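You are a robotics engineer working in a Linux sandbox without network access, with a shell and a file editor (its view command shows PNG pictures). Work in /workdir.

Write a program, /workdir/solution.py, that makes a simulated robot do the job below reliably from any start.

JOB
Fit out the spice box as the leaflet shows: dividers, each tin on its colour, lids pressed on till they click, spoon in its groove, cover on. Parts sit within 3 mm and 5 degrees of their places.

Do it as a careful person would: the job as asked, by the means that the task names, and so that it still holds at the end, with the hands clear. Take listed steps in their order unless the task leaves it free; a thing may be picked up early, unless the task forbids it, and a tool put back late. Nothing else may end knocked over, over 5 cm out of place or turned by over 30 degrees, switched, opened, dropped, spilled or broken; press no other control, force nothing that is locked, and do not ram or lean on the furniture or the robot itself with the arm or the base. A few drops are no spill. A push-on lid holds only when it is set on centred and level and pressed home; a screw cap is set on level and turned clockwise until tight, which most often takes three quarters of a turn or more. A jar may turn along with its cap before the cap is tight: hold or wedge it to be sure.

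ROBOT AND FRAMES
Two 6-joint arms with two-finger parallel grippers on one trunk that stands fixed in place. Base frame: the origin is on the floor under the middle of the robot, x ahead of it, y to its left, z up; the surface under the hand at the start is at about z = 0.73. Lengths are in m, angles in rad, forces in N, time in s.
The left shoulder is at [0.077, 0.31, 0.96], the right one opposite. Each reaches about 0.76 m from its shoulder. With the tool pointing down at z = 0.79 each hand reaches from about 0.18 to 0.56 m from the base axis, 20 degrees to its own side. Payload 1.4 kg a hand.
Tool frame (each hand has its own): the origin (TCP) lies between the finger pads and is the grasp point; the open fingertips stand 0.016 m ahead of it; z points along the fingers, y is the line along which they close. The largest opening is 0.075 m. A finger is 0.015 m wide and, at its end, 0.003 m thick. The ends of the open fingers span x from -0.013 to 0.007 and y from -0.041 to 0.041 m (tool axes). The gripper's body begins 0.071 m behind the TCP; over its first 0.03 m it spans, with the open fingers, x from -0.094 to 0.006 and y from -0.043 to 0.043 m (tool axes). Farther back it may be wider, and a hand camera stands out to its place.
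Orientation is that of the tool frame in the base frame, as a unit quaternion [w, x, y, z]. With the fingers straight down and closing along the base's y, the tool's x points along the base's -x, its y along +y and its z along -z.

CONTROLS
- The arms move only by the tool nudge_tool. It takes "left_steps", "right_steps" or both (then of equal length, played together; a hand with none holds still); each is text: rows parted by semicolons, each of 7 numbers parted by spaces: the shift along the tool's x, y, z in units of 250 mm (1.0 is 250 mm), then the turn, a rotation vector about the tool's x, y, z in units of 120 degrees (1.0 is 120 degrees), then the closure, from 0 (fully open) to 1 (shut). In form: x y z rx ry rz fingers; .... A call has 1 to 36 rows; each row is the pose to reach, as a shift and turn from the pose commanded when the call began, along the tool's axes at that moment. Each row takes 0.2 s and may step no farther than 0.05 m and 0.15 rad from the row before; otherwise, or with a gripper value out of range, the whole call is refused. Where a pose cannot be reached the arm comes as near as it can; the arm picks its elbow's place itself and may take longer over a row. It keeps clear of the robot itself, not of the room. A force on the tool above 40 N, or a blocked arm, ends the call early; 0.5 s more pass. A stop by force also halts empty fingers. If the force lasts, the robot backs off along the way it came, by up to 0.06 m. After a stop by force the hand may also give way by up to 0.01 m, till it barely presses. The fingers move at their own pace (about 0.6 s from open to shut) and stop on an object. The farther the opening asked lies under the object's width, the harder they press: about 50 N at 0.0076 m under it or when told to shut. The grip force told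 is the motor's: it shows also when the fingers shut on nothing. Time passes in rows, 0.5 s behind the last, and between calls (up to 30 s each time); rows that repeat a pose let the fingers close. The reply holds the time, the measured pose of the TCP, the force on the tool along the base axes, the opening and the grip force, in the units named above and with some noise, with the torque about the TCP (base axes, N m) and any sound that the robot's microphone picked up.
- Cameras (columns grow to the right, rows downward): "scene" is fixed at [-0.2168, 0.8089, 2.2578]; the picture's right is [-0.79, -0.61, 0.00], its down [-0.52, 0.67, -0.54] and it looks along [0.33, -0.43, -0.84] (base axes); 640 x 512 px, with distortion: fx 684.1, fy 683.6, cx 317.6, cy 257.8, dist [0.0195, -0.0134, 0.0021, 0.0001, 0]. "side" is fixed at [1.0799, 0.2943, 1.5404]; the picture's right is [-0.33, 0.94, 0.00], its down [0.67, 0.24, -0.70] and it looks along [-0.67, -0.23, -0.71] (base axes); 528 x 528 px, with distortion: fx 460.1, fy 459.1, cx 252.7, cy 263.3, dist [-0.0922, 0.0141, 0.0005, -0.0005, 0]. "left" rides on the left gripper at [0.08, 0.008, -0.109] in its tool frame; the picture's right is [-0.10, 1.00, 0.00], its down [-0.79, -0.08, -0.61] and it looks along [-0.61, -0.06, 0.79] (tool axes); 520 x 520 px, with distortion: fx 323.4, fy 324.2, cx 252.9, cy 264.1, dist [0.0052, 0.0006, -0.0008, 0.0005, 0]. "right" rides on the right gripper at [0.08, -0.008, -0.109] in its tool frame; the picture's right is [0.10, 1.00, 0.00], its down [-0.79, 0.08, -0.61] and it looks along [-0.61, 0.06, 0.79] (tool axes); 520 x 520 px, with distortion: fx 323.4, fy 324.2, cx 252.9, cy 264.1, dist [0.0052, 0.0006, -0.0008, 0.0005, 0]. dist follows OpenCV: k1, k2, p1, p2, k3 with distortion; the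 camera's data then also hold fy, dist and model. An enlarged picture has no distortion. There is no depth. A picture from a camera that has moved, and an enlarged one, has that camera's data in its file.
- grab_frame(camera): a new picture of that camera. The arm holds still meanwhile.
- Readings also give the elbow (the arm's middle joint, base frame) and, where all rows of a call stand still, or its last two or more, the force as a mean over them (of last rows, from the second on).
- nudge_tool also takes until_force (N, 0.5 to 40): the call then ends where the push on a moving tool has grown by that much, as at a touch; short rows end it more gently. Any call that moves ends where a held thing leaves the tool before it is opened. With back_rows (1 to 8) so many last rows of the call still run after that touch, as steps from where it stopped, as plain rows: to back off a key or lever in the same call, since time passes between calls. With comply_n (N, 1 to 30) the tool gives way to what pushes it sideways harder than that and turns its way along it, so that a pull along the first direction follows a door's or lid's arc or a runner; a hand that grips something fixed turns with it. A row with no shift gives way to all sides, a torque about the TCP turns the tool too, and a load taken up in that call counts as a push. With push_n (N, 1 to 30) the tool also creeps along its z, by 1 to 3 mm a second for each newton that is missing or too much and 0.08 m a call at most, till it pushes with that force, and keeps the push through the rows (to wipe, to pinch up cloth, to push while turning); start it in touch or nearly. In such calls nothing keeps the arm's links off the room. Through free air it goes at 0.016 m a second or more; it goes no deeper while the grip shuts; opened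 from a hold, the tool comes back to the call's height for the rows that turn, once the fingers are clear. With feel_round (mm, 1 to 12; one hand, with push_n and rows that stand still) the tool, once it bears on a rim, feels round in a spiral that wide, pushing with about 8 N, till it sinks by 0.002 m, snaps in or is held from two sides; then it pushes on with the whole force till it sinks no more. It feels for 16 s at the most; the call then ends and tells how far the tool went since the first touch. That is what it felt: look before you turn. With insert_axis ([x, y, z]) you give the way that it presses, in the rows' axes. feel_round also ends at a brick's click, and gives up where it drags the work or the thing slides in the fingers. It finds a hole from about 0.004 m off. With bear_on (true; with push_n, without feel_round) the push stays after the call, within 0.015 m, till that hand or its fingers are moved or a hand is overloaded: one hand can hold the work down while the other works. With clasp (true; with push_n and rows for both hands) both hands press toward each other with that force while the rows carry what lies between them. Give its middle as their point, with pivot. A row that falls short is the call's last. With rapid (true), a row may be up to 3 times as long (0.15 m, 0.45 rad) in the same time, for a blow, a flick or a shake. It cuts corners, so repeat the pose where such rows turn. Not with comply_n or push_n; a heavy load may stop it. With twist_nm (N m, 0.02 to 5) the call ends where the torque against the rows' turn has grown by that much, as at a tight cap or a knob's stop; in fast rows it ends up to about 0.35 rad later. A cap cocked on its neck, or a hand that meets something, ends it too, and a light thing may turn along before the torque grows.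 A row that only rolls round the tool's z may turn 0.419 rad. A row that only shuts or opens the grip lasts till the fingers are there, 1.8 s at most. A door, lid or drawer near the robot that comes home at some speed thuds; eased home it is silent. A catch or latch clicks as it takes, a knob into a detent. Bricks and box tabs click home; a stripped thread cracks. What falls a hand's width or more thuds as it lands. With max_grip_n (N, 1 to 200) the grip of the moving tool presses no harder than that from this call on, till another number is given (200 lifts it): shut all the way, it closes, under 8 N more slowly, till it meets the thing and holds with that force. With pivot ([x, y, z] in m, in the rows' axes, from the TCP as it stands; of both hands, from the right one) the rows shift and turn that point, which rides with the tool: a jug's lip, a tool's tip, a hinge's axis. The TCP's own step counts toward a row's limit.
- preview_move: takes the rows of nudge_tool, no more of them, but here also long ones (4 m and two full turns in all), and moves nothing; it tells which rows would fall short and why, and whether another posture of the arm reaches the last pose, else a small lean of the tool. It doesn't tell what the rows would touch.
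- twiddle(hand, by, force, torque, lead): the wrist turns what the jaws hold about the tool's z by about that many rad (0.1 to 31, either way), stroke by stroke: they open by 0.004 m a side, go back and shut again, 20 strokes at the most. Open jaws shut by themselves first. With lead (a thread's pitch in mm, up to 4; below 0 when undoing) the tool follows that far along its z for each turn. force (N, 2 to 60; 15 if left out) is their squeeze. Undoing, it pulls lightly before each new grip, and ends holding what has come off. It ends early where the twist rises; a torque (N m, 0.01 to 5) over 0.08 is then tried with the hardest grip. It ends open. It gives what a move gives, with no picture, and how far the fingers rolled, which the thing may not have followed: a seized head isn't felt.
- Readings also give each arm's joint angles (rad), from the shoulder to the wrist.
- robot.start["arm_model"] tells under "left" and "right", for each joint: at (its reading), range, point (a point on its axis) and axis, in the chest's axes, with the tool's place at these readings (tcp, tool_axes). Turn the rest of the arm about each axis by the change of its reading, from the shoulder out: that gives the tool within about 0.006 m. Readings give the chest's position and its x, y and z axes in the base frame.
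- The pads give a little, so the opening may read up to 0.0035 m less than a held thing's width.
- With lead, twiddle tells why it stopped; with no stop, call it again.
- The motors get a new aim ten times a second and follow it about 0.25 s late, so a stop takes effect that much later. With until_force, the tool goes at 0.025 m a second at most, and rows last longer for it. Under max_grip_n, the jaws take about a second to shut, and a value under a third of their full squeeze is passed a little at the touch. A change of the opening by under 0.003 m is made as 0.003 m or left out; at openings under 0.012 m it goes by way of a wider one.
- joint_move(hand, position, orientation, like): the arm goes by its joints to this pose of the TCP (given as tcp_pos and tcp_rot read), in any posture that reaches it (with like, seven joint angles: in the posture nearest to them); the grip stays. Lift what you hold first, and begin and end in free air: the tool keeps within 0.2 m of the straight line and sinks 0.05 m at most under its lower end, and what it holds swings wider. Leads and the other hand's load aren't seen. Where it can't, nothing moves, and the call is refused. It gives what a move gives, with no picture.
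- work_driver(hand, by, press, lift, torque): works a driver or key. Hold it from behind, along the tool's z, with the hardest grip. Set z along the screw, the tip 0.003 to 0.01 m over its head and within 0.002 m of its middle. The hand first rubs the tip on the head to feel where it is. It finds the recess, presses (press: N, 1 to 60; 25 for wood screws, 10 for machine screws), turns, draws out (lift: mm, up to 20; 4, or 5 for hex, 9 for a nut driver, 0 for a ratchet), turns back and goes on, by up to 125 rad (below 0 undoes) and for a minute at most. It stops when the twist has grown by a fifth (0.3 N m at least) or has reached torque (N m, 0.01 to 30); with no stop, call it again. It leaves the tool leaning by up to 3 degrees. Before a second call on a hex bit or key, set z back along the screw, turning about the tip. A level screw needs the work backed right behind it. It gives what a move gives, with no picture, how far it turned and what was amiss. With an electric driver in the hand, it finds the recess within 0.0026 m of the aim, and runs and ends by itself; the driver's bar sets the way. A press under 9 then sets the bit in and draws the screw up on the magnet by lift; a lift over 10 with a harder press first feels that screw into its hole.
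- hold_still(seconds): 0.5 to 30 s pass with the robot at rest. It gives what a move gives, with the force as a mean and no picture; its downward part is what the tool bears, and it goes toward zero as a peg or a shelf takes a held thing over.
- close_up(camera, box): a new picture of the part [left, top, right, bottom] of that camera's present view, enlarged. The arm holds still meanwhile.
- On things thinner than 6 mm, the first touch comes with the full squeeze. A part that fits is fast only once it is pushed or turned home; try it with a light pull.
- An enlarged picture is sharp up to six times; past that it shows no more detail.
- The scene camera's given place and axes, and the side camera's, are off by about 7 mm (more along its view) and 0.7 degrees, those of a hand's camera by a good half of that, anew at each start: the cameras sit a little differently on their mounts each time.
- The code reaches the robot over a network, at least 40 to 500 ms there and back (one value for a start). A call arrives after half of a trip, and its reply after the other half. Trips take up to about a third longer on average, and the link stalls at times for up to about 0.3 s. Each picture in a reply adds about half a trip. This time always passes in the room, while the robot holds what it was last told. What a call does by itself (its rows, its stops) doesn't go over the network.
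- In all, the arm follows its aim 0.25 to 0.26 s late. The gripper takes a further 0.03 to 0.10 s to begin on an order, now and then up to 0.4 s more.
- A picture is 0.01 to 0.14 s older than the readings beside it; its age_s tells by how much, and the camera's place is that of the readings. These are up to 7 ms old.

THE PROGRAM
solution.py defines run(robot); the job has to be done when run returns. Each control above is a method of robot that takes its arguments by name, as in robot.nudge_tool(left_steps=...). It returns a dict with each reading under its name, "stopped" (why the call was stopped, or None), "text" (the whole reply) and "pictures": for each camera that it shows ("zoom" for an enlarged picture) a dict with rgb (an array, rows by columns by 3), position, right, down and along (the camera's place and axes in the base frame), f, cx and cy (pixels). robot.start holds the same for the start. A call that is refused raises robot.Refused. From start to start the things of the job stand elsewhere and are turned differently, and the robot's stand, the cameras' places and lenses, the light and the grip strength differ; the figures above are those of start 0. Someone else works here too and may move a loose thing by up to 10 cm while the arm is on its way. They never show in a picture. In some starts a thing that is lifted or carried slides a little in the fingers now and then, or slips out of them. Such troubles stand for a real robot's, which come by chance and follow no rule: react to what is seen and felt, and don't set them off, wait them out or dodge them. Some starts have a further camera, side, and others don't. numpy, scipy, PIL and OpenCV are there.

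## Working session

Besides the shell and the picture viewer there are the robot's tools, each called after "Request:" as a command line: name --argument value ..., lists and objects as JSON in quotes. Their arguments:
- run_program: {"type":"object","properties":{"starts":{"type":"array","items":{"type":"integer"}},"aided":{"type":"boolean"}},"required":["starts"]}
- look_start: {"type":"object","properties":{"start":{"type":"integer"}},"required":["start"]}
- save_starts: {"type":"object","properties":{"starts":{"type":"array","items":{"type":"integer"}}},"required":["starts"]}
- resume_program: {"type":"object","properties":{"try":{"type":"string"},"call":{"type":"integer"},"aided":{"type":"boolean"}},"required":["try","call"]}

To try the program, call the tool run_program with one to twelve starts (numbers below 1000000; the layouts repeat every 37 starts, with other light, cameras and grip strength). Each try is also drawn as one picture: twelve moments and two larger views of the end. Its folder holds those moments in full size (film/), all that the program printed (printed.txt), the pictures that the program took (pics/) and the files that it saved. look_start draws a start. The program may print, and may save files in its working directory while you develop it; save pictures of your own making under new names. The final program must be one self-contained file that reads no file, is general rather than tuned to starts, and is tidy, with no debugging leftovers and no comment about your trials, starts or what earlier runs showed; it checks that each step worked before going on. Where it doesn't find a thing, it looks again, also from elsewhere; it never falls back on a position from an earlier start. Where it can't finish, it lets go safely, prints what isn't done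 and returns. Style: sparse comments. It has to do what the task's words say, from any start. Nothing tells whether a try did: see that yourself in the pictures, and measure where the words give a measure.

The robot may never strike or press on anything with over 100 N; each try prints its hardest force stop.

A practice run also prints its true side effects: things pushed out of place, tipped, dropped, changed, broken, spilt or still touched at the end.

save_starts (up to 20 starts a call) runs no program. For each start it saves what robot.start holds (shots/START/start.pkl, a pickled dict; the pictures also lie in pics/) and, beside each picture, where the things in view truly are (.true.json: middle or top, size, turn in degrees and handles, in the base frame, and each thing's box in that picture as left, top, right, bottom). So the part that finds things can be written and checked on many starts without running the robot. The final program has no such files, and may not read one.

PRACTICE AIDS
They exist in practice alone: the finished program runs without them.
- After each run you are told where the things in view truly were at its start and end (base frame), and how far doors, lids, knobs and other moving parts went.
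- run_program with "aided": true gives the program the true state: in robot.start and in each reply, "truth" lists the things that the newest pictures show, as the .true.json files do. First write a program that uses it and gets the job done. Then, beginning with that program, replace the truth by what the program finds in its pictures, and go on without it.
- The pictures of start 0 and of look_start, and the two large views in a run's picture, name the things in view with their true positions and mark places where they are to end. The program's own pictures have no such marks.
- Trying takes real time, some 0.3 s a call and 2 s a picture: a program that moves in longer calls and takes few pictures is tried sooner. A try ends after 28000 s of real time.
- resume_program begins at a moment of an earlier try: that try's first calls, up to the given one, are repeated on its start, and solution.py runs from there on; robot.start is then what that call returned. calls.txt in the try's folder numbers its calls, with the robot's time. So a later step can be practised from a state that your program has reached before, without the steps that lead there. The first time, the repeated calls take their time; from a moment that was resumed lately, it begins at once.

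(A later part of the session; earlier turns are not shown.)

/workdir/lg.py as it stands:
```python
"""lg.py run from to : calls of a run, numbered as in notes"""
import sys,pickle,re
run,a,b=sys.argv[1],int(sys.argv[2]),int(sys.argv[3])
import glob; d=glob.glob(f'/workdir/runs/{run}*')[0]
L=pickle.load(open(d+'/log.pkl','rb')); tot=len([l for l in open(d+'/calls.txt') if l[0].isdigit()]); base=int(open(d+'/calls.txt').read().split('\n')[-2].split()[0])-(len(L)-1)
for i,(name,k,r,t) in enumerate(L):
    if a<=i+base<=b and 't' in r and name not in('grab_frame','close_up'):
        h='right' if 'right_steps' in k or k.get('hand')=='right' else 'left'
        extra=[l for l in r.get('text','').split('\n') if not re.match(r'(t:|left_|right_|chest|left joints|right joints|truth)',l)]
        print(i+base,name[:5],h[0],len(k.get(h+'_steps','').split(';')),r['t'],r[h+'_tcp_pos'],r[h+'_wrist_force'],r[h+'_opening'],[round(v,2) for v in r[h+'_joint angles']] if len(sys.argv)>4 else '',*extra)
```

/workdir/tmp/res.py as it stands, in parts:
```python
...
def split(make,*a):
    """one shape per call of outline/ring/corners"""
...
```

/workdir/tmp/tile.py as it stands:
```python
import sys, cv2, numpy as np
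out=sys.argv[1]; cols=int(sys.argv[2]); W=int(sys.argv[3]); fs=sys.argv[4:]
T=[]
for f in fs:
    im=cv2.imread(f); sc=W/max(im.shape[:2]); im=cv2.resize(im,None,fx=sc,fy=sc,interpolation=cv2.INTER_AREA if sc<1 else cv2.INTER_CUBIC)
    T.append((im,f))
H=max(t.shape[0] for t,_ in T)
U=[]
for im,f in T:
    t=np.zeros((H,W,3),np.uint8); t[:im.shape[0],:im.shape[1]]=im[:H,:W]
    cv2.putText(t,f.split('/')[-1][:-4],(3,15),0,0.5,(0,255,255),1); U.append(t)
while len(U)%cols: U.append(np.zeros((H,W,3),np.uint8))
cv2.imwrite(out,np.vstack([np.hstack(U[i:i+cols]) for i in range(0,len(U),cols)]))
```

```bash
cd /workdir && awk '/lost its hold c 824/{f=1} f' runs/048_start68/notes.txt | grep -v guess | cut -c1-175 | head -40; ./py lg.py 048_start68 820 826 | cut -c1-260; for d in runs/04[4-8]_start*; do echo -n "$d "; awk '/^cover/{f=1} f' $d/notes.txt | grep obs | tail -1 | cut -c1-60; done 2>/dev/null | grep obs
```

```text
TROUBLE the left hand has lost its hold c 824
  sync left True [0.1 0.1 1.1 0.8 0.1 0. ]
  sync right True [0.7 0.5 0.7 0.2 0.2 1.5]
 find cover 0 2 0.00 0.00 False c 832
 find cover 1 4 0.00 0.00 False c 836
 find cover 2 6 0.00 0.00 False c 840
 find cover 3 8 0.00 0.00 False c 844
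 find cover 4 10 0.00 0.00 False c 848
 find cover 5 12 0.00 0.00 False c 853
 find cover 6 14 0.00 0.00 False c 857
 find cover 7 16 0.00 0.00 False c 861
 find cover 8 18 0.00 0.00 False c 865
TROUBLE the cover was not found c 865
 find cover 0 2 0.00 0.00 False c 871
 find cover 1 4 0.00 0.00 False c 875
 find cover 2 6 0.00 0.00 False c 879
 find cover 3 8 0.00 0.00 False c 883
 find cover 4 10 0.00 0.00 False c 887
 find cover 5 12 0.00 0.00 False c 892
 find cover 6 14 0.00 0.00 False c 896
 find cover 7 16 0.00 0.00 False c 900
 find cover 8 18 0.00 0.00 False c 904
TROUBLE the cover was not found c 904
821 nudge l 2 1651.0 [0.4229, 0.208, 0.83] [-5.1, 0.9, 1.3] 0.045 
822 nudge l 2 1652.3 [0.4221, 0.2064, 0.8302] [4.9, -2.0, 3.2] 0.023 
823 nudge l 5 1654.0 [0.4227, 0.2066, 0.8443] [-0.4, -0.2, -5.7] 0.023 
824 nudge l 13 1656.1 [0.3909, 0.2583, 0.911] [1.3, -0.8, 0.5] 0.0  stopped in row 4 (left hand): the held thing left the tool; the commanded pose is now the measured one
825 nudge l 1 1657.0 [0.3909, 0.2584, 0.9114] [-0.6, 0.2, -2.0] 0.0 
826 joint l 1 1657.9 [0.3909, 0.2584, 0.9115] [-1.2, 0.3, -2.2] 0.0 
runs/044_start13 runs/044_start41   obs -2.8 -0.2 -1.4 -0.2 0.1 0.1 | 0.82/471 0.2 -0.1 -1.0 -
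runs/044_start45 runs/044_start48   obs -2.2 -0.4 -0.4 -0.3 0.2 0.1 | 0.82/451 0.1 0.0 -0.5 -0
runs/044_start55   obs -0.8 -0.8 0.2 -0.2 -0.1 -0.2 | 0.85/484 0.1 0.1 -0.5 -
runs/044_start56 runs/044_start62 runs/044_start65 runs/044_start69   obs 0.8 1.2 0.5 0.2 -0.1 -0.0 | 0.82/452 -0.0 -0.0 0.0 0.0
runs/045_start0 runs/045_start1 runs/045_start10 runs/045_start12 runs/045_start14 runs/045_start15 runs/045_start3 runs/045_start6 runs/045_start7 runs/046_start0   obs 1.7 -0.2 -1.2 -0.1 0.2 -0.3 | 0.76/447 -0.5 -0.1 -6.1 
runs/046_start1 runs/046_start11   obs 0.0 1.1 -0.4 -0.2 0.0 -0.0 | 0.85/480 0.1 0.1 -0.0 -0.
runs/046_start12 runs/046_start13   obs -1.4 -3.2 -1.1 0.1 -0.1 -0.1 | 0.78/463 0.0 0.1 -0.1 0
runs/046_start14 runs/046_start23   obs 0.2 1.7 -0.5 0.0 -0.2 -0.1 | 0.81/443 0.1 -0.2 -1.7 -0
runs/046_start3   obs 0.4 0.7 0.6 0.1 0.2 -0.1 | 0.83/456 -0.1 -0.1 -2.5 0.4
runs/046_start6 runs/047_start42   obs -3.8 0.0 -2.1 0.0 -0.2 -0.1 | 0.85/436 0.2 -0.0 -2.2 -
runs/047_start44   obs 1.9 0.2 -1.2 -0.0 0.3 -0.1 | 0.82/413 -0.1 0.0 -2.0 1.
runs/047_start46   obs 1.2 1.0 0.1 0.2 0.2 0.1 | 0.79/450 -0.1 0.1 -1.3 0.7 -
runs/047_start47   obs -2.6 -0.7 -1.4 -0.1 -0.1 0.0 | 0.81/474 -0.0 -0.1 -3.1
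runs/047_start50   obs -1.2 -3.1 -1.3 0.1 -0.1 -0.0 | 0.81/480 -0.1 -0.0 -2.8
runs/047_start52   obs -1.4 -0.4 -0.4 -0.0 -0.3 -0.1 | 0.76/443 0.1 -0.0 -2.9
runs/047_start54   obs -1.3 -2.2 -1.1 -0.0 -0.1 0.1 | 0.80/457 -0.0 0.2 -1.9 
runs/047_start60   obs 1.4 1.8 0.0 -0.1 -0.1 -0.2 | 0.84/466 -0.1 0.0 -0.2 0.
runs/047_start76   obs -2.3 -0.3 -0.8 -0.2 -0.0 0.2 | 0.85/425 0.0 0.0 -2.3 -
runs/048_start59   obs 1.9 1.1 -0.5 0.0 0.2 -0.1 | 0.85/446 -0.1 0.0 -1.0 0.6
runs/048_start61   obs 0.8 0.2 -0.8 0.1 0.2 -0.1 | 0.82/470 -0.0 -0.1 -1.9 0.
runs/048_start63   obs 1.1 0.0 -0.3 0.1 0.2 -0.1 | 0.80/451 -0.2 -0.0 -1.9 0.
runs/048_start66   obs 5.8 -1.6 57.6 -0.4 -1.3 -0.3 | 0.38/113 5.1 -3.4 -3.5 
runs/048_start67   obs 3.6 0.5 -1.5 0.3 0.0 0.2 | 0.76/447 -0.1 0.2 -2.1 1.2 
runs/048_start68   obs 2.5 5.7 -2.6 0.1 0.1 0.2 | 0.79/417 0.0 -0.2 -3.0 -0.1
runs/048_start70   obs -2.1 -1.5 0.3 0.0 0.5 -0.1 | 0.86/413 0.1 0.2 -1.6 -0.
runs/048_start72   obs 1.9 0.8 -1.1 0.2 -0.1 0.1 | 0.81/456 -0.0 -0.2 -2.4 0.
runs/048_start73   obs -0.1 0.8 -0.3 0.2 -0.0 -0.0 | 0.83/476 -0.0 0.0 -0.8 0
```

View /workdir/runs/048_start68/d0662.png

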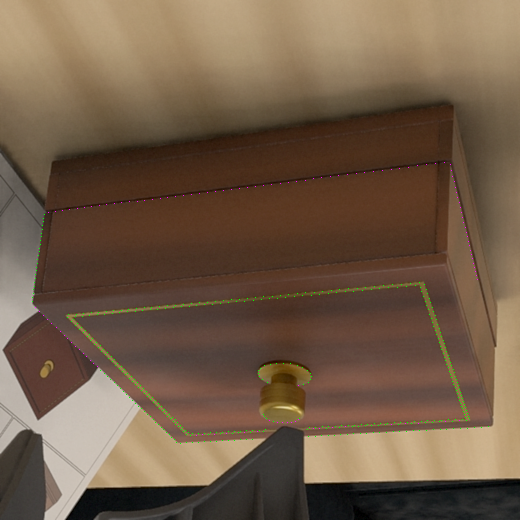

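```bash
cd /workdir && cat src/find.py src/hunt.py; cat tmp/ck.py; ls tmp/*.py | tr '\n' ' '
```

```text
from shapes import *  #dev

AREA = (0.12, 0.86, -0.52, 0.62)


def patch(x0, x1, y0, y1, step):
    return lattice((x0, y0), (x1, y1), step)


def disc(r1, step, r0=0.0):
    P = patch(-r1, r1, -r1, r1, step)
    return P[(np.hypot(*P.T) <= r1 * 1.01) & (np.hypot(*P.T) >= r0)]


class Plan:
    """Views laid onto level planes and averaged, where patterns of materials can be sought."""

    def __init__(self, views, area=AREA, cell=0.004, edge=0.19):
        self.views, self.cell, self.edge = views, cell, int(edge / cell) + 1
        xs, ys = (np.arange(a - self.edge * cell, b + self.edge * cell, cell) for a, b in (area[:2], area[2:]))
        self.xy = np.stack(np.meshgrid(xs, ys, indexing="ij"), -1)
        self.planes, self.layers = {}, {}

    def plane(self, view, height, radius=0):
        """The cells that a view sees at this height, their pixels and their weights."""
        P = np.insert(self.xy.reshape(-1, 2), 2, TABLE + height, 1)
        level = unit(view.T[:3, 3] - P) * [1, 1, 0]
        X = apply(inv(view.T), P + radius * unit(level))
        uv = view.pixels(X)
        cells = np.flatnonzero(view.clear(uv) & (X[:, 2] > 0.03))
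        weight = np.clip(0.4 / np.linalg.norm(X[cells], axis=1), 0, 1) ** 2
        if radius:
            weight *= np.clip(3 * np.linalg.norm(level[cells], axis=1) - 0.6, 0, 1)
        return cells.astype(np.int32), (np.rint(uv[cells]) @ [1, view.w]).astype(np.int32), weight.astype(np.float32)

    def layer(self, material, z):
        """How like the material things look at height z; at (z, r), on the near side of an upright drum."""
        if z not in self.planes:
            self.planes[z] = [self.plane(view, *np.atleast_1d(z)) for view in self.views]
        if (material, z) not in self.layers:
            total, seen = (np.full(self.xy.size // 2, prior, np.float32) for prior in (0.015, 0.05))
            for view, (cells, pixels, weight) in zip(self.views, self.planes[z]):
                total[cells] += weight * likeness(view, material, pixels)
                seen[cells] += weight
            self.layers[material, z] = (total / seen).reshape(self.xy.shape[:2])
        return self.layers[material, z]

    def scores(self, pattern, yaw=0.0):
        b, (n, m) = self.edge, self.xy.shape[:2]
        score = np.ones((n - 2 * b, m - 2 * b), np.float32)
        for material, z, points, weight in pattern:
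            layer, total = self.layer(material, z), np.zeros_like(score)
            for i, j in np.rint(points @ rot(UP * yaw)[:2, :2].T / self.cell).astype(int):
                total += layer[b + i:n - b + i, b + j:m - b + j]
            score *= (total / len(points) * 0.95 + 0.05) ** weight
        return score

    def clutter(self):
        """The places where the table shows something other than its wood, or cannot be seen."""
        return self.xy[self.layer("bare", 0.0) < 0.5]

    def seek(self, pattern, yaws=(0.0,), count=1, apart=0.04, taken=None):
        """The best places for a pattern, as (score, x, y, yaw); taken(xy) tells which are ruled out."""
        stack = np.array([self.scores(pattern, yaw) for yaw in yaws])
        best, turn, found = stack.max(0), stack.argmax(0), []
        xy = self.xy[self.edge:-self.edge, self.edge:-self.edge]
        if taken:
            best[taken(xy.reshape(-1, 2)).reshape(best.shape)] = -9
        for _ in range(count):
            at = np.unravel_index(np.argmax(best), best.shape)
            found.append((float(best[at]), *xy[at], yaws[turn[at]]))
            best[np.linalg.norm(xy - xy[at], axis=2) < apart] = -9
        return found


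def bars(half, ys, step=0.008):
    return np.vstack([patch(-half, half, y, y, step) for y in ys])


def border(x, y, step):
    return np.vstack([bars(x, (-y, y), step), bars(y, (-x, x), step)[:, ::-1]])


BOX_PATTERN = ([(colour, FLOOR, disc(0.014, 0.014) + at, 0.08) for colour, at in SPOTS.items()]
               + [("felt", 0.028, bars(0.05, (-0.085, -0.073), 0.012), 0.25),
                  ("brown", 0.034, border(0.093, 0.0815, 0.015) - [0, 0.0185], 0.27)])
FRAME_PATTERN = [("felt", 0.028, bars(0.05, (-0.085, -0.073), 0.012), 0.35),
                 ("brown", 0.034, border(0.093, 0.0815, 0.015) - [0, 0.0185], 0.4),
                 ("table", 0.03, border(0.125, 0.113, 0.03) - [0, 0.0185], 0.25)]
LID_PATTERN = [("steel", 0.008, disc(0.02, 0.004, 0.014), 0.5), ("knob", 0.018, disc(0.004, 0.004), 0.3),
               ("table", 0.008, disc(0.04, 0.008, 0.033), 0.2)]
RACK_PATTERN = [("brown", 0.008, bars(0.048, [-0.017]), 0.25), ("brown", 0.008, bars(0.048, [0.017]), 0.25),
                ("table", 0.028, bars(0.048, (-0.034, 0, 0.034)), 0.2), ("table", 0.008, border(0.072, 0.068, 0.016), 0.3)]
COVER_PATTERN = [("brown", 0.051, border(0.094, 0.082, 0.024), 0.4), ("brass", 0.064, disc(0.006, 0.004), 0.3),
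                 ("table", 0.051, border(0.108, 0.098, 0.024), 0.3)]
SPOON_PATTERN = [("steel", 0.008, patch(-0.048, 0.02, 0, 0, 0.004), 0.3), ("steel", 0.008, disc(0.007, 0.004) + [0.038, 0], 0.3),
                 ("table", 0.008, patch(-0.048, 0.016, 0.014, 0.014, 0.008), 0.2),
                 ("table", 0.008, patch(-0.048, 0.016, -0.014, -0.014, 0.008), 0.2)]
LEAFLET_PATTERN = [("paper", 0.012, patch(0.007, 0.007, -0.2, 0.2, 0.016), 0.3),
                   ("paper", 0.05, np.array([[0.029, y] for y in (-0.195, -0.17, -0.03, 0.025, 0.17, 0.195)]), 0.3),
                   ("table", 0.0, patch(-0.008, -0.008, -0.2, 0.2, 0.016), 0.2),
                   ("table", 0.012, np.array([[x, y] for x in (0, 0.016) for y in (-0.23, 0.23)]), 0.2)]


def tin_pattern(colour):
    return [(FILLINGS[colour], 0.035, disc(0.012, 0.004), 0.4), (colour, (0.019, 0.0237), disc(0.004, 0.004), 0.4),
            ("table", 0.035, disc(0.048, 0.008, 0.04), 0.2)]
from find import *  #dev


def level(material, points, z, weight, normal=UP):
    return material, np.insert(points, 2, z, 1), np.tile(normal, (len(points), 1)), weight


def band(material, r, heights, weight):
    a = np.linspace(0, 2 * np.pi, 10, endpoint=False)
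    out = np.tile(np.column_stack([np.cos(a), np.sin(a), 0 * a]), (len(heights), 1))
    return material, r * out + np.outer(np.repeat(heights, len(a)), UP), out, weight


class Skin:
    """A thing's look from any side, as groups of points with their material, normals and weight.

    Its heart is a point that shows one of its first two materials from most sides; it may lie tipped by up to `tumble`.
    """

    def __init__(self, heart, tumble, *groups):
        self.heart, self.tumble, self.groups = np.array(heart), tumble, groups
        self.materials = {group[0] for group in groups if not group[0].startswith("not ")}


def tin_skin(colour):
    filling = FILLINGS[colour]
    return Skin((0, 0, 0.021), 2.0, band(colour, 0.0237, (0.011, 0.019, 0.028), 0.4),
                level("shaded " + filling, disc(0.016, 0.008), 0.037, 0.2), level("mirror", disc(0.016, 0.008), 0, 0.15, -UP),
                band("not " + colour, 0.023, (0.002, 0.038), 0.15), band("not " + colour, 0.034, (0.019,), 0.1),
                level("not shaded " + filling, disc(0.024, 0.008, 0.022), 0.041, 0.1))


LID_SKIN = Skin((0, 0, 0.008), 1.2, level("steel", disc(0.021, 0.007, 0.013), 0.008, 0.45),
                level("knob", disc(0.003, 0.003), 0.023, 0.15), band("knob", 0.006, (0.018,), 0.15),
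                level("not steel", disc(0.034, 0.0085, 0.03), 0.004, 0.25))
SPOON_SKIN = Skin((0.038, 0, 0.005), 0.8, level("steel", patch(-0.05, 0.02, 0, 0, 0.007), 0.003, 0.35),
                  level("steel", disc(0.007, 0.007) + [0.038, 0], 0.005, 0.3),
                  level("not steel", bars(0.032, (-0.01, 0.01), 0.016) - [0.018, 0], 0.003, 0.25),
                  level("not steel", np.array([[-0.06, 0], [0.06, 0], [0.038, 0.016], [0.038, -0.016]]), 0.004, 0.1))
COVER_SKIN = Skin((0, 0, 0.068), 0.8, level("brown", border(0.094, 0.082, 0.04), 0.05, 0.35),
                  level("brass", disc(0.006, 0.006), 0.072, 0.2), level("brown", disc(0.026, 0.008, 0.02), 0.05, 0.15),
                  level("not brown", border(0.108, 0.096, 0.04), 0.05, 0.3))


class Hunt:
    """The search for a thing that may lie anyhow, by the colours that its skin would show in the views.

    What lies in the hull of one of the sets of points `known` tells nothing.
    """

    def __init__(self, skin, views, known):
        self.skin, self.rng, self.maps = skin, np.random.default_rng(0), []
        for view in views:
            maps = {m: likeness(view, m, slice(None)).reshape(view.h, view.w) for m in skin.materials}
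            maps.update({"not " + m: 1 - like for m, like in maps.items()})
            maps["any"] = cv2.blur(np.maximum(*(maps[group[0]] * group[3] for group in skin.groups[:2])), (7, 7))
            view = copy.copy(view)
            view.blocked = view.blocked.copy()
            for P in known:
                view.block(P, 0.004)
            self.maps.append((view, maps))

    def look(self, material, P, N=None):
        """For each row of points: how like the material they are where they show, and how much of them shows."""
        like = seen = 0
        for view, maps in self.maps:
            uv = view.project(P)
            u, v = (np.clip(uv[..., k] + 0.5, 0, view.w - 1).astype(int) for k in (0, 1))
            shows = view.clear(uv) * (1 if N is None else np.clip(np.sum(N * unit(view.T[:3, 3] - P), -1) - 0.2, 0, 1))
            like, seen = like + np.mean(shows * maps[material][v, u], -1), seen + np.mean(shows, -1)
        return (like + 0.012) / (seen + 0.03), seen

    def scores(self, hearts, R):
        total, possible = 0.0, True
        for material, P, N, weight in self.skin.groups:
            P = hearts[:, None] + (P - self.skin.heart) @ R.transpose(0, 2, 1)
            total = total + weight * np.log(self.look(material, P, N @ R.transpose(0, 2, 1))[0] + 0.03)
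            if material in self.skin.materials:
                possible &= P[..., 2].min(1) > TABLE - 0.008
        return np.exp(total - 0.06 * np.linalg.norm(R[:, :2, 2], axis=1)) * possible

    def turns(self, spread):
        return Rotation.from_rotvec(self.rng.normal(size=spread.shape) * spread).as_matrix()

    def seek(self, places, count=6):
        """The likeliest poses with the heart near one of these places, each with its score."""
        like, seen = self.look("any", places[:, None])
        places = places[np.argsort(-like * np.minimum(seen, 2))[:300]]
        found = []
        for tipped in self.skin.tumble * np.array([0.05, 0.2, 0.4, 0.8]):
            hearts = np.repeat(places, 40, 0) + self.rng.uniform(-0.003, 0.003, (40 * len(places), 3))
            R = self.turns(np.tile([0.7 * tipped, 0.7 * tipped, 0], (len(hearts), 1)))
            R = R @ self.turns(np.tile([0, 0, 9.0], (len(hearts), 1)))
            best = np.argsort(-self.scores(hearts, R) * (R[:, 2, 2] > np.cos(self.skin.tumble)))[:15]
            found.append((hearts[best], R[best]))
        hearts, R = (np.concatenate(c) for c in zip(*found))
        for size in 0.8 ** np.arange(9):
            spread = np.tile(np.outer(np.linspace(0, size, 50), np.ones(3)), (len(R), 1))
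            tried = np.repeat(hearts, 50, 0) + self.rng.normal(size=spread.shape) * 0.005 * spread
            turned = np.repeat(R, 50, 0) @ self.turns(0.2 * spread)
            scores = self.scores(tried, turned).reshape(-1, 50)
            best = scores.argmax(1) + 50 * np.arange(len(R))
            hearts, R, scores = tried[best], turned[best], scores.max(1)
        chosen = []
        for k in np.argsort(-scores):
            if all(np.linalg.norm(hearts[k] - hearts[j]) > 0.012 or R[k, :, 2] @ R[j, :, 2] < 0.95 for j in chosen):
                chosen.append(k)
        return [(scores[k], frame(hearts[k] - R[k] @ self.skin.heart, R[k])) for k in chosen[:count]]
import sys; sys.path.insert(0,'/workdir')
from devkit import *; from job import *
def load(start,name):
    """latest checkpoint with this name whose start matches"""
    L=pickle.load(open(sorted(glob.glob(f'/workdir/runs/*_start{start}/log.pkl'))[-1],'rb'))
    best=None
    for f in sorted(glob.glob('/workdir/ck/*.pkl'),key=os.path.getmtime,reverse=True):
        J,n,nm=pickle.load(open(f,'rb'))
        if nm==name and J.start0['left_tcp_pos']==pickle.load(open(f'/workdir/shots/{start}/start.pkl','rb'))['left_tcp_pos']:
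            import devkit
            for a in J.arms: a.lens=a.lens or 1
            devkit.refresh(J); return J
def at(run,name):
    """checkpoint of this name in a run"""
    import devkit
    for l in pickle.load(open(glob.glob(f'/workdir/runs/{run}*')[0]+'/log.pkl','rb')):
        if 'left_tcp_pos' in l[2] and os.path.exists(f'/workdir/ck/{key(l[2])}.pkl'):
            J,n,nm=pickle.load(open(f'/workdir/ck/{key(l[2])}.pkl','rb'))
            if nm==name:
                for a in J.arms: a.lens=a.lens or 1
                devkit.refresh(J); return J
tmp/acc.py tmp/b1.py tmp/b2.py tmp/b3.py tmp/ba.py tmp/bed.py tmp/c1.py tmp/ck.py tmp/cv.py tmp/d1.py tmp/d2.py tmp/d3.py tmp/d4.py tmp/d5.py tmp/d6.py tmp/dn.py tmp/dr.py tmp/e1.py tmp/e2.py tmp/e3.py tmp/e4.py tmp/e5.py tmp/e6.py tmp/e7.py tmp/ed.py tmp/ev.py tmp/ev2.py tmp/f1.py tmp/f2.py tmp/f3.py tmp/h1.py tmp/h2.py tmp/h3.py tmp/h4.py tmp/h5.py tmp/h6.py tmp/h7.py tmp/hd.py tmp/hs.py tmp/ik1.py tmp/ik2.py tmp/k.py tmp/k1.py tmp/k2.py tmp/k3.py tmp/k4.py tmp/kin0.py tmp/kp.py tmp/kp2.py tmp/lh.py tmp/lids37.py tmp/m1.py tmp/m2.py tmp/m3.py tmp/m4.py tmp/m5.py tmp/m6.py tmp/mont.py tmp/ortho.py tmp/p1.py tmp/p2.py tmp/p3.py tmp/pl.py tmp/pl2.py tmp/plan37.py tmp/r1.py tmp/r13.py tmp/r2.py tmp/r3.py tmp/r4.py tmp/r5.py tmp/r6.py tmp/rel.py tmp/res.py tmp/rp.py tmp/s4.py tmp/s5.py tmp/s6.py tmp/s7.py tmp/sl.py tmp/sp.py tmp/sp2.py tmp/sp3.py tmp/sv.py tmp/t1.py tmp/t2.py tmp/t3.py tmp/t4.py tmp/t5.py tmp/t6.py tmp/t65.py tmp/t7.py tmp/tile.py tmp/tr.py tmp/viz.py tmp/w.py tmp/xs.py 
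```

```bash
cd /workdir && cat src/fit.py; ls runs/048_start68/pics | awk -F_ '$1>=824 && $1<=840' | tr '\n' ' '
```

```text
from core import *  #dev

ANY, SKIP = np.zeros(3), np.full(3, np.nan)
LIGHTER = unit([1, 1, 1])
WARMER = unit([0.55, 0.2, -0.75])


class Shape:
    """A thing's edges and solids in its own frame.

    An edge has a face on its left and one on its right, and an expected change of log colour:
    `rim` from the thing to what lies behind it, `crease` from the left face to the right one.
    """

    def __init__(self):
        self.rows = np.zeros((0, 7, 3))
        self.walls, self.blocks, self.drums = [], [], []
        self.trust = 1.0

    def add(self, *columns):
        self.rows = np.concatenate([self.rows, np.stack(np.broadcast_arrays(*columns, self.trust), 1)])

    def line(self, a, b, left=UP, right=UP, rim=SKIP, crease=SKIP, step=0.004):
        a, b = np.asarray(a, float), np.asarray(b, float)
        n = max(2, round(np.linalg.norm(b - a) / step))
        self.add(a + np.outer((np.arange(n) + 0.5) / n, b - a), unit(b - a), left, right, rim, crease)

    def outline(self, corners, z, rim=SKIP, crease=SKIP, face="top", step=0.004):
        """A level polygon, anticlockwise: a solid's top or foot, a hole's mouth, or paint."""
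        for a, b in zip(corners, np.roll(corners, -1, 0)):
            a, b = np.r_[a, z], np.r_[b, z]
            self.line(a, b, *self.faces(face, unit(np.cross(b - a, UP))), rim, crease, step)

    def corners(self, corners, z0, z1, rim):
        """The upright edges of a prism, where they stand against what lies behind it."""
        sides = unit(np.cross(np.insert(np.roll(corners, -1, 0) - corners, 2, 0, 1), UP))
        for at, before, after in zip(corners, np.roll(sides, 1, 0), sides):
            self.line(np.r_[at, z0], np.r_[at, z1], before, after, rim, step=0.002)

    def ring(self, r, z, rim=SKIP, crease=SKIP, face="top", at=(0, 0), n=48):
        a = np.linspace(0, 2 * np.pi, n, endpoint=False)
        out = np.column_stack([np.cos(a), np.sin(a), 0 * a])
        self.add(np.r_[at, z] + r * out, np.cross(UP, out), *self.faces(face, out), rim, crease)

    @staticmethod
    def faces(face, out):
        slope = 0.8 * out + 0.6 * UP
        return {"top": (UP, out), "foot": (out, -UP), "mouth": (-out, UP), "paint": (UP, UP), "band": (out, out),
                "above slope": (UP, slope), "below slope": (slope, out)}[face]

    def block(self, low, high):
        self.blocks.append((low, high))

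    def edges(self, eye):
        """Points, tangents, expected contrasts and weights of the edges that face the eye."""
        P, D, left, right, rim, crease, trust = self.rows.transpose(1, 0, 2)
        look = unit(eye - P)
        a, b = np.sum(left * look, 1, keepdims=True), np.sum(right * look, 1, keepdims=True)
        want = np.where((a > 0) & (b > 0), crease, np.where(a > 0, rim, -rim))
        ok = (np.maximum(a, b)[:, 0] > 0.12) & ~np.isnan(want[:, 0])
        parts = [(P[ok], D[ok], want[ok], trust[ok, 0])]
        for r, z0, z1, rim in self.walls:
            far = np.hypot(*eye[:2])
            for side in (1, -1) if far > 1.5 * r else ():
                a = np.arctan2(eye[1], eye[0]) + side * np.arccos(r / far)
                P = np.array([[r * np.cos(a), r * np.sin(a), z] for z in np.arange(z0, z1, 0.0015)])
                parts.append((P, np.tile(side * UP, (len(P), 1)), np.tile(rim, (len(P), 1)), np.ones(len(P))))
        return [np.concatenate(c) for c in zip(*parts)]

    def hides(self, eye, P, grow=0.0):
        """Which of the points P lie behind one of the solids."""
        d = P - eye
        d = np.where(np.abs(d) < 1e-9, 1e-9, d)
        end = 1 - 0.0003 / np.linalg.norm(d, axis=1)
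        hidden = np.zeros(len(P), bool)
        for low, high in self.blocks:
            t0, t1 = (np.subtract(low, grow) - eye) / d, (np.add(high, grow) - eye) / d
            hidden |= np.maximum(np.minimum(t0, t1).max(1), 0) < np.minimum(np.maximum(t0, t1).min(1), end)
        for r, z0, z1 in self.drums:
            a, b = np.sum(d[:, :2] ** 2, 1), d[:, :2] @ eye[:2]
            root = np.sqrt(np.maximum(b * b - a * (eye[:2] @ eye[:2] - (r + grow) ** 2), 0))
            t0, t1 = (z0 - grow - eye[2]) / d[:, 2], (z1 + grow - eye[2]) / d[:, 2]
            enter = np.maximum((-b - root) / a, np.minimum(t0, t1))
            hidden |= np.maximum(enter, 0) < np.minimum(np.minimum((-b + root) / a, np.maximum(t0, t1)), end)
        return hidden

    def distance(self, P):
        """How far each of the points P lies outside the solids."""
        gaps = [np.maximum(low - P, P - high) for low, high in self.blocks]
        gaps += [np.column_stack([np.hypot(P[:, 0], P[:, 1]) - r, np.maximum(z0 - P[:, 2], P[:, 2] - z1)])
                 for r, z0, z1 in self.drums]
        return np.min([np.linalg.norm(np.maximum(g, 0), axis=1) + np.minimum(g.max(1), 0) for g in gaps], 0)


class Group:
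    """Shapes that keep their poses to each other."""

    def __init__(self, parts):
        self.parts = parts

    def edges(self, eye):
        found = []
        for shape, T in self.parts:
            P, D, want, trust = shape.edges(apply(inv(T), eye))
            found.append((apply(T, P), D @ T[:3, :3].T, want, trust))
        return [np.concatenate(c) for c in zip(*found)]

    def hides(self, eye, P, grow=0.0):
        return np.any([shape.hides(apply(inv(T), eye), apply(inv(T), P), grow) for shape, T in self.parts], 0)


class Trace:
    """A shape's visible edges in one view, with the picture's contrast across each of them."""

    def __init__(self, view, shape, T, others, reach):
        self.view = view
        eye = apply(inv(T), view.T[:3, 3])
        P, D, want, trust = shape.edges(eye)
        W = apply(T, P)
        ok = (apply(inv(view.T), W)[:, 2] > 0.02) & view.clear(view.project(W)) & ~shape.hides(eye, P, -0.0001)
        for other, pose in others:
            ok[ok] = ~other.hides(apply(inv(pose), view.T[:3, 3]), apply(inv(pose), W[ok]), 0.001)
        along = view.project(apply(T, P + 1e-4 * D)) - view.project(W)
        scale = view.f[0] / np.linalg.norm(P - eye, axis=1)
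        ok &= np.linalg.norm(along, axis=1) > 2e-5 * scale
        self.P, self.trust, self.scale, want, along = P[ok], trust[ok], scale[ok], want[ok], unit(along[ok])
        self.uv, self.normal = view.project(W[ok]), np.column_stack([-along[:, 1], along[:, 0]])
        if not ok.any():
            return
        self.span = int(np.clip(reach * np.median(self.scale), 3, 70))
        self.steps = np.arange(-self.span, self.span + 1.0)
        at = self.uv[:, None] + self.normal[:, None] * np.arange(-self.span - 2, self.span + 3)[:, None]
        strip = sum(view.sample(at + k * along[:, None]) for k in (-1.5, -0.5, 0.5, 1.5)) / 4
        self.slope = strip[:, 2:] - strip[:, :-2]
        logs = np.log(strip + 12)
        change = logs[:, 3:-1] - logs[:, 1:-3]
        score = np.where(want.any(1)[:, None], np.einsum("nsc,nc->ns", change, want), np.linalg.norm(change, axis=2))
        self.score = np.maximum(score, 0) * view.clear(at[:, 2:-2])

    def jacobian(self, T):
        """How each edge moves across itself, in pixels, with a twist of the thing."""
        C = inv(self.view.T) @ T
        X, n = apply(C, self.P), self.normal * self.view.f
        g = np.column_stack([n, -np.sum(n * X[:, :2], 1) / X[:, 2]]) / X[:, 2:] @ C[:3, :3]
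        return np.hstack([g, np.cross(self.P, g)])

    def match(self, faint):
        s, i = self.score, np.arange(len(self.P))
        peak = (s >= np.roll(s, 1, 1)) & (s >= np.roll(s, -1, 1)) & (s > faint)
        best = np.argmax(peak * s ** 0.5 * np.exp(-1.5 * (self.steps / self.span) ** 2), 1)
        self.found = peak[i, best] & (np.abs(self.steps[best]) < self.span)
        line = np.einsum("nsc,nc->ns", self.slope, unit(self.slope[i, best + 1]))
        a, b, c = line[i, best], line[i, best + 1], line[i, best + 2]
        fine = np.clip(0.5 * (c - a) / np.maximum(2 * b - a - c, 1e-3), -0.8, 0.8)
        self.seen = self.uv + self.normal * (self.steps[best] + fine)[:, None]
        self.weight = self.found * self.trust * np.minimum(s[i, best] / (3 * faint), 1)

    def miss(self, T):
        return np.sum((self.seen - self.view.project(apply(T, self.P))) * self.normal, 1)


class Fit:
    """The pose T that lays a shape's edges on those in the views, near a guess.

    The guess's spread `sigma` and the range to `search` are twists of the frame `about`, given in the shape's.
    """

    def __init__(self, views, shape, guess, sigma, others=(), search=None, reach=(0.003, 0.0015, 0.001), faint=0.05,
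                 about=np.eye(4)):
        R = about[:3, :3]
        self.basis = np.block([[R, np.cross(about[:3, 3], R.T).T], [0 * R, R]])
        self.T, self.support, self.count, self.sought, self.info = guess, 0.0, 0, 0, np.zeros((6, 6))
        self.look = lambda r: [t for t in (Trace(v, shape, self.T, others, r) for v in views) if len(t.P)]
        if search is not None:
            self.search(np.asarray(search, float))
        prior = np.linalg.inv(self.basis * np.square(sigma) @ self.basis.T)
        for r in reach:
            self.traces = self.look(r)
            if not self.traces:
                self.support = self.count = 0
                return
            for t in self.traces:
                t.match(faint)
            weight = np.concatenate([t.weight for t in self.traces])
            span = np.concatenate([np.full(len(t.P), t.span) for t in self.traces])
            J = np.vstack([t.jacobian(self.T) for t in self.traces])
            for soft in (0.4, 0.3, 0.2, 0.15, 0.15):
                miss = np.concatenate([t.miss(self.T) for t in self.traces])
                w = weight / (1 + (miss / (soft * span)) ** 2) ** 2
                self.info = (J.T * w) @ J
                pull = (J.T * w) @ miss - prior @ untwist(inv(guess) @ self.T)
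                self.T = self.T @ twist(np.linalg.solve(self.info + prior, pull))
        self.good = (weight > 0) & (np.abs(miss) < np.maximum(0.3 * span, 0.9))
        self.support, self.count, self.sought = self.good.mean(), int(self.good.sum()), len(self.good)
        self.spread = np.sqrt(np.diag(np.linalg.inv(self.info + prior)))

    def search(self, half):
        """Move to the best pose on a grid of this half width in each of the six freedoms."""
        traces = self.look(0.001)
        if not traces:
            return
        lever = np.r_[1, 1, 1, np.full(3, max(np.linalg.norm(t.P, axis=1).max() for t in traces))]
        used = np.count_nonzero(half)
        cell = max((np.prod(2 * (half * lever)[half > 0]) / 6000) ** (1 / used), 0.0005)
        axes = [np.linspace(-h, h, 1 + 2 * int(np.ceil(h * k / cell))) for h, k in zip(half, lever)]
        grid = np.stack(np.meshgrid(*axes), -1).reshape(-1, 6).astype(np.float32)
        total = np.zeros(len(grid))
        for t in self.look(np.linalg.norm(half * lever) + 0.001):
            score = (t.score / (t.score + 0.2)).astype(np.float32)
            wide = int(cell * np.median(t.scale) / 2)
            score = cv2.dilate(score, np.ones((1, 2 * wide + 1), np.uint8))
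            score = np.pad(score, ((0, 0), (1, 1)))
            J = (t.jacobian(self.T) @ self.basis).astype(np.float32)
            for i in range(len(J)):
                total += score[i, np.clip(grid @ J[i] + t.span + 1.5, 0, 2 * t.span + 2).astype(int)]
        best = np.argmax(total * (1 - 0.03 * np.sum((grid / np.maximum(half, 1e-9)) ** 2, 1)))
        self.T = self.T @ twist(self.basis @ grid[best])
825_left.json 825_left.png 827_left.json 827_left.png 833_zoom.json 833_zoom.png 835_zoom.json 835_zoom.png 837_zoom.json 837_zoom.png 839_zoom.json 839_zoom.png 
```

```bash
cd /workdir && cat tmp/hd.py tmp/hs.py | head -70; ls runs/048_start68/pics | tail -30 | tr '\n' ' '; grep -n "grab_frame" runs/048_start68/calls.txt | tail -40 | head -5
```

```text
"""held-thing sequences with truth: test the priors of observe"""
from tmp.ev2 import *
CEN=dict(divider=.013,tin=.021,lid=.01165,spoon=.003)
def make(kind,pat='043',every=1):
    out=[]; logs={}; box,lid,tin=box_shape(),lid_shape(),{c:tin_shape(c) for c in SPOTS}
    for s in samples(pat,('obs',)):
        k='lid' if 'lid' in s['name'] else s['name'].split()[-1]
        if k!=kind: continue
        d='/workdir/runs/'+s['run'].strip('/')
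        if d not in logs: logs={d:pickle.load(open(d+'/log.pkl','rb'))}
        L=logs[d]; tr=L[s['c']][2]['truth']; B=boxof(tr)@flat(0,OFF-.01825); T=s['seat']@s['X']
        c=[t for t in tr if (t['name']=='tin lid' if kind=='lid' else t['name'].endswith(kind))]
        if not c: continue
        t=min(c,key=lambda t:np.linalg.norm(apply(inv(B),t['centre'])-apply(T,[0,0,CEN[kind]]))); s['t']=apply(inv(B),t['centre']); s['tilt']=t['tilt']
        if np.linalg.norm(s['t']-T[:3,3])>.05: continue
        s['shape']=s['name']; V=load(s); sc=scene(s,items(s) if kind=='spoon' else [i for i in items(dict(s,name='-'))],tin,lid)
        divs=[(x.shape,x.seat) for x in W.dividers] if kind!='divider' else [] if 'long' in s['name'] else DIV[:1]+(DIV[1:2] if s['seat'][0,3]<0 else [])
        sh=shape_of(s)
        for v in V:
            f=Fit([v],Group([(box,np.eye(4))]+divs),np.eye(4),[.003]*3+[.01]*3,sc+[(sh,T)]); v.T=inv(f.T)@v.T; v.tool=inv(f.T)@v.tool; v.img=None
        s['V'],s['sc']=V,[(box,np.eye(4))]+divs+sc; out.append(s)
    pickle.dump(out,open(f'/workdir/tmp/hd_{kind}.pkl','wb'))
def shape_of(s):
    n=s['name']
    return lid_shape() if 'lid' in n else tin_shape(n.split()[0]) if 'tin' in n else W.dividers['short' in n].shape if 'div' in n else spoon_shape()
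def run(tag,kind,stages,show=False,first=None,shape=shape_of):
    last=None; E=[]
    for s in pickle.load(open(f'/workdir/tmp/hd_{kind}.pkl','rb')):
        V=s['V']; sh=shape(s)
        for v in V: v.img=v.rgb.astype(np.float32)
        new=last is None or last[0]!=s['run'] or s['c']-last[1]>8 or last[2]!=s['name']
        if new:
            held=inv(s['views'][0][1])@s['BT']@s['seat']@s['X']
            if first: held=first(s,held)
        fits=[]
        for sigma,search,enough,worth in stages:
            tool=inv(held); pinch=flat(*apply(tool,[0,0,.007]),np.arctan2(-tool[0,1],tool[1,1]))
            f=Fit(V,sh,V[0].tool@held,sigma,s['sc'],search,FINE,.03,pinch); fits.append((f.count*worth,f))
            if f.support>enough: break
        f=max(fits,key=lambda f:f[0])[1]; held=inv(V[0].tool)@(upright(f.T,True) if kind=="spoon" else f.T); last=s['run'],s['c'],s['name']
        e=(apply(f.T,[0,0,CEN[kind]])-s['t'])*1e3; e=e@s['seat'][:3,:3]; E.append([*e,np.degrees(tilt_of(f.T))-s['tilt'],f.support,len(fits)])
        if show: print(s['run'],s['c'],s['name'][:5],'true z %.0f'%(s['t'][2]*1e3-CEN[kind]*1e3),'err',e,'tilt %.1f %d'%(np.degrees(tilt_of(f.T)),s['tilt']),'%.2f/%d'%(f.support,f.count),len(fits))
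        for v in V: v.img=None
    E=np.array(E); print(tag.ljust(10),'mean',np.round(E.mean(0),2).tolist(),'rms',np.round(np.sqrt((E[:,:4]**2).mean(0)),2).tolist(),'max',abs(E[:,:4]).max(0),flush=True)
from tmp.hd import *
import os
if not os.path.exists('/workdir/tmp/hd_spoon44.pkl'):
    make('spoon','044_start[146]')
    a=pickle.load(open('/workdir/tmp/hd_spoon43.pkl','rb')); b=pickle.load(open('/workdir/tmp/hd_spoon.pkl','rb')); pickle.dump(b,open('/workdir/tmp/hd_spoon44.pkl','wb')); pickle.dump(a+b,open('/workdir/tmp/hd_spoon.pkl','wb'))
from job import FIRM,ROLLED
def mk(step,trust):
    def f(_):
        s=spoon_shape(); end=np.abs(s.rows[:,1,1])>.99; end&=s.rows[:,0,0]<-.05; s.rows=s.rows[~end]; s.trust=trust
        s.line([-0.0538, 0.0036, 0.0025], [-0.0538, -0.0036, 0.0025],crease=WARMER,step=step); return s
    return f
R=[(ROLLED[0],ROLLED[1],.65,.7),(ROLLED[0],np.multiply(ROLLED[1],3),.65,.7)]
R2=[(ROLLED[0],[.008,0,.003,0,.08,0],.65,.7),(ROLLED[0],np.multiply(ROLLED[1],3),.65,.7)]
run('now','spoon',R)
run('dense','spoon',R,shape=mk(.0005,1))
run('wide','spoon',R2)
run('dense wide','spoon',R2,shape=mk(.0005,1),show=True)
936_left.json 936_left.png 938_left.json 938_left.png 940_left.json 940_left.png 942_left.json 942_left.png 944_left.json 944_left.png 947_left.json 947_left.png 949_left.json 949_left.png 952_right.json 952_right.png 954_right.json 954_right.png 956_right.json 956_right.png 958_right.json 958_right.png 960_right.json 960_right.png 962_right.json 962_right.png 964_right.json 964_right.png 966_right.json 966_right.png 792:792 1594.2 s grab_frame
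794:794 1598.3 s grab_frame
818:818 1645.5 s grab_frame
820:820 1649.7 s grab_frame
830:830 1665.9 s grab_frame
```

```bash
cd /workdir && grep -ln "hunt.pkl" tmp/*.py; cat tmp/h7.py; ./py - <<'EOF'
import glob,re
calls=[l.split() for l in open('/workdir/runs/048_start68/calls.txt')]
pics=sorted(glob.glob('/workdir/runs/048_start68/pics/*.png'))
pc=[c for c in calls if c[-1] in('grab_frame','close_up') or c[3] in('grab_frame','close_up')]
print(len(pc),len(pics),pc[:2],pics[:6])
for c,p in list(zip(pc,pics[-len(pc):]))[-40:-30]: print(c,p)
EOF
```

```text
tmp/h3.py
from tmp.h3 import *
for d,c,W,th,V,centre,tr in cases(sys.argv[1],None,1):
    if c!=int(sys.argv[2]): continue
    print(centre,tr[-1:], [v.T[:3,3]*1e3 for v in V])
    cv2.imwrite('tmp/o.png',np.hstack([v.img*(1-.4*(v.blocked>0))[...,None] for v in V]).astype(np.uint8)[:,:,::-1])
391 395 [['1', '0.2', 's', 'grab_frame'], ['2', '0.8', 's', 'grab_frame']] ['/workdir/runs/048_start68/pics/000_left.png', '/workdir/runs/048_start68/pics/000_right.png', '/workdir/runs/048_start68/pics/000_scene.png', '/workdir/runs/048_start68/pics/000_side.png', '/workdir/runs/048_start68/pics/001_left.png', '/workdir/runs/048_start68/pics/002_right.png']
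['813', '1635.8', 's', 'close_up'] /workdir/runs/048_start68/pics/872_zoom.png
['816', '1639.6', 's', 'close_up'] /workdir/runs/048_start68/pics/875_zoom.png
['818', '1645.5', 's', 'grab_frame'] /workdir/runs/048_start68/pics/877_left.png
['820', '1649.7', 's', 'grab_frame'] /workdir/runs/048_start68/pics/879_left.png
['830', '1665.9', 's', 'grab_frame'] /workdir/runs/048_start68/pics/889_left.png
['832', '1670.0', 's', 'grab_frame'] /workdir/runs/048_start68/pics/891_left.png
['834', '1680.9', 's', 'grab_frame'] /workdir/runs/048_start68/pics/893_left.png
['836', '1685.0', 's', 'grab_frame'] /workdir/runs/048_start68/pics/896_left.png
['838', '1694.1', 's', 'grab_frame'] /workdir/runs/048_start68/pics/898_left.png
['840', '1697.2', 's', 'grab_frame'] /workdir/runs/048_start68/pics/900_left.png
```

```bash
cd /workdir && cat tmp/h3.py; ./py tmp/tile.py tmp/o.png 2 520 runs/048_start68/pics/889_left.png runs/048_start68/pics/891_left.png
```

```text
"""h3.py RUNGLOB [kind] [step]: run the hunt again on the recorded views"""
from tmp.h1 import *
from tmp.ev import recs
def hunts(d):
    f=open(d+'/hunt.pkl','rb'); out=[]
    while True:
        try: out.append(pickle.load(f))
        except EOFError: return out
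def cases(pat,kind=None,step=1):
    for d in sorted(glob.glob(f'/workdir/runs/{pat}')):
        if not os.path.exists(d+'/hunt.pkl'): continue
        P=Player(d); J=Job(P); W=J.world
        for c,k,centre,last,vs,Ts in hunts(d)[::step]:
            th=W.things[k]
            if kind and th.kind!=kind: continue
            idx=[i for i in sorted(P.pic) if i+P.base<=c and P.L[i][0]=='grab_frame'][-len(vs):]; V=[]
            for i,(T,tool,op,bl) in zip(idx,vs):
                v=View(loadpic(P.pic[i])); v.T,v.tool,v.blocked=T,tool,bl.astype(np.uint8); V.append(v)
            for t,T in zip(W.things,Ts): t.T=T; t.riders={}
            th.T=None; th.last=last if last is not None and last[2,3]>TABLE+.06 else None
            name=NAMES[th.colour] if th.kind=='tin' else dict(lid='tin lid',spoon='spoon',cover='cover',divider='divider')[th.kind]
            tr=[t for l in P.L[:idx[-1]+1] for t in l[2].get('truth',[]) if name in t['name']][-1:] if th.kind!='lid' else [t for i in idx for t in P.L[i][2].get('truth',[]) if name in t['name']]
            yield os.path.basename(d),c,W,th,V,centre,tr
if __name__=='__main__':
    for d,c,W,th,V,centre,tr in cases(sys.argv[1],*sys.argv[2:3],*map(int,sys.argv[3:4])):
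        W.tried=[]; sure=W.hunt(th,V,centre); s=sorted((t[1] for t in W.tried),reverse=True)
        if not sure: print(d,c,th.name,'none %.2f'%s[0],'dist %.2f'%min([np.linalg.norm(np.subtract(t['centre'],centre)[:2]) for t in tr] or [9])); continue
        p=apply(th.T,[0,0,dict(tin=.021,lid=.0117,spoon=.003,cover=.038,divider=.013)[th.kind]]); t=min(tr,key=lambda t:np.linalg.norm(p-t['centre']))
        rival=max([x[1] for x in W.tried if x[3][:3,2]@th.T[:3,2]<.8 or np.linalg.norm(x[3][:3,3]-th.T[:3,3])>.02] or [0])
        print(d,c,th.name,'%.2f (%.2f)'%(sure,rival),(p-t['centre'])*1e3,'tilt %.0f/%d'%(np.degrees(np.arccos(th.T[2,2])),t['tilt']),'axis %.0f'%np.degrees(np.arctan2(th.T[1,2],th.T[0,2])),'yaw',t['yaw'],flush=True)
```

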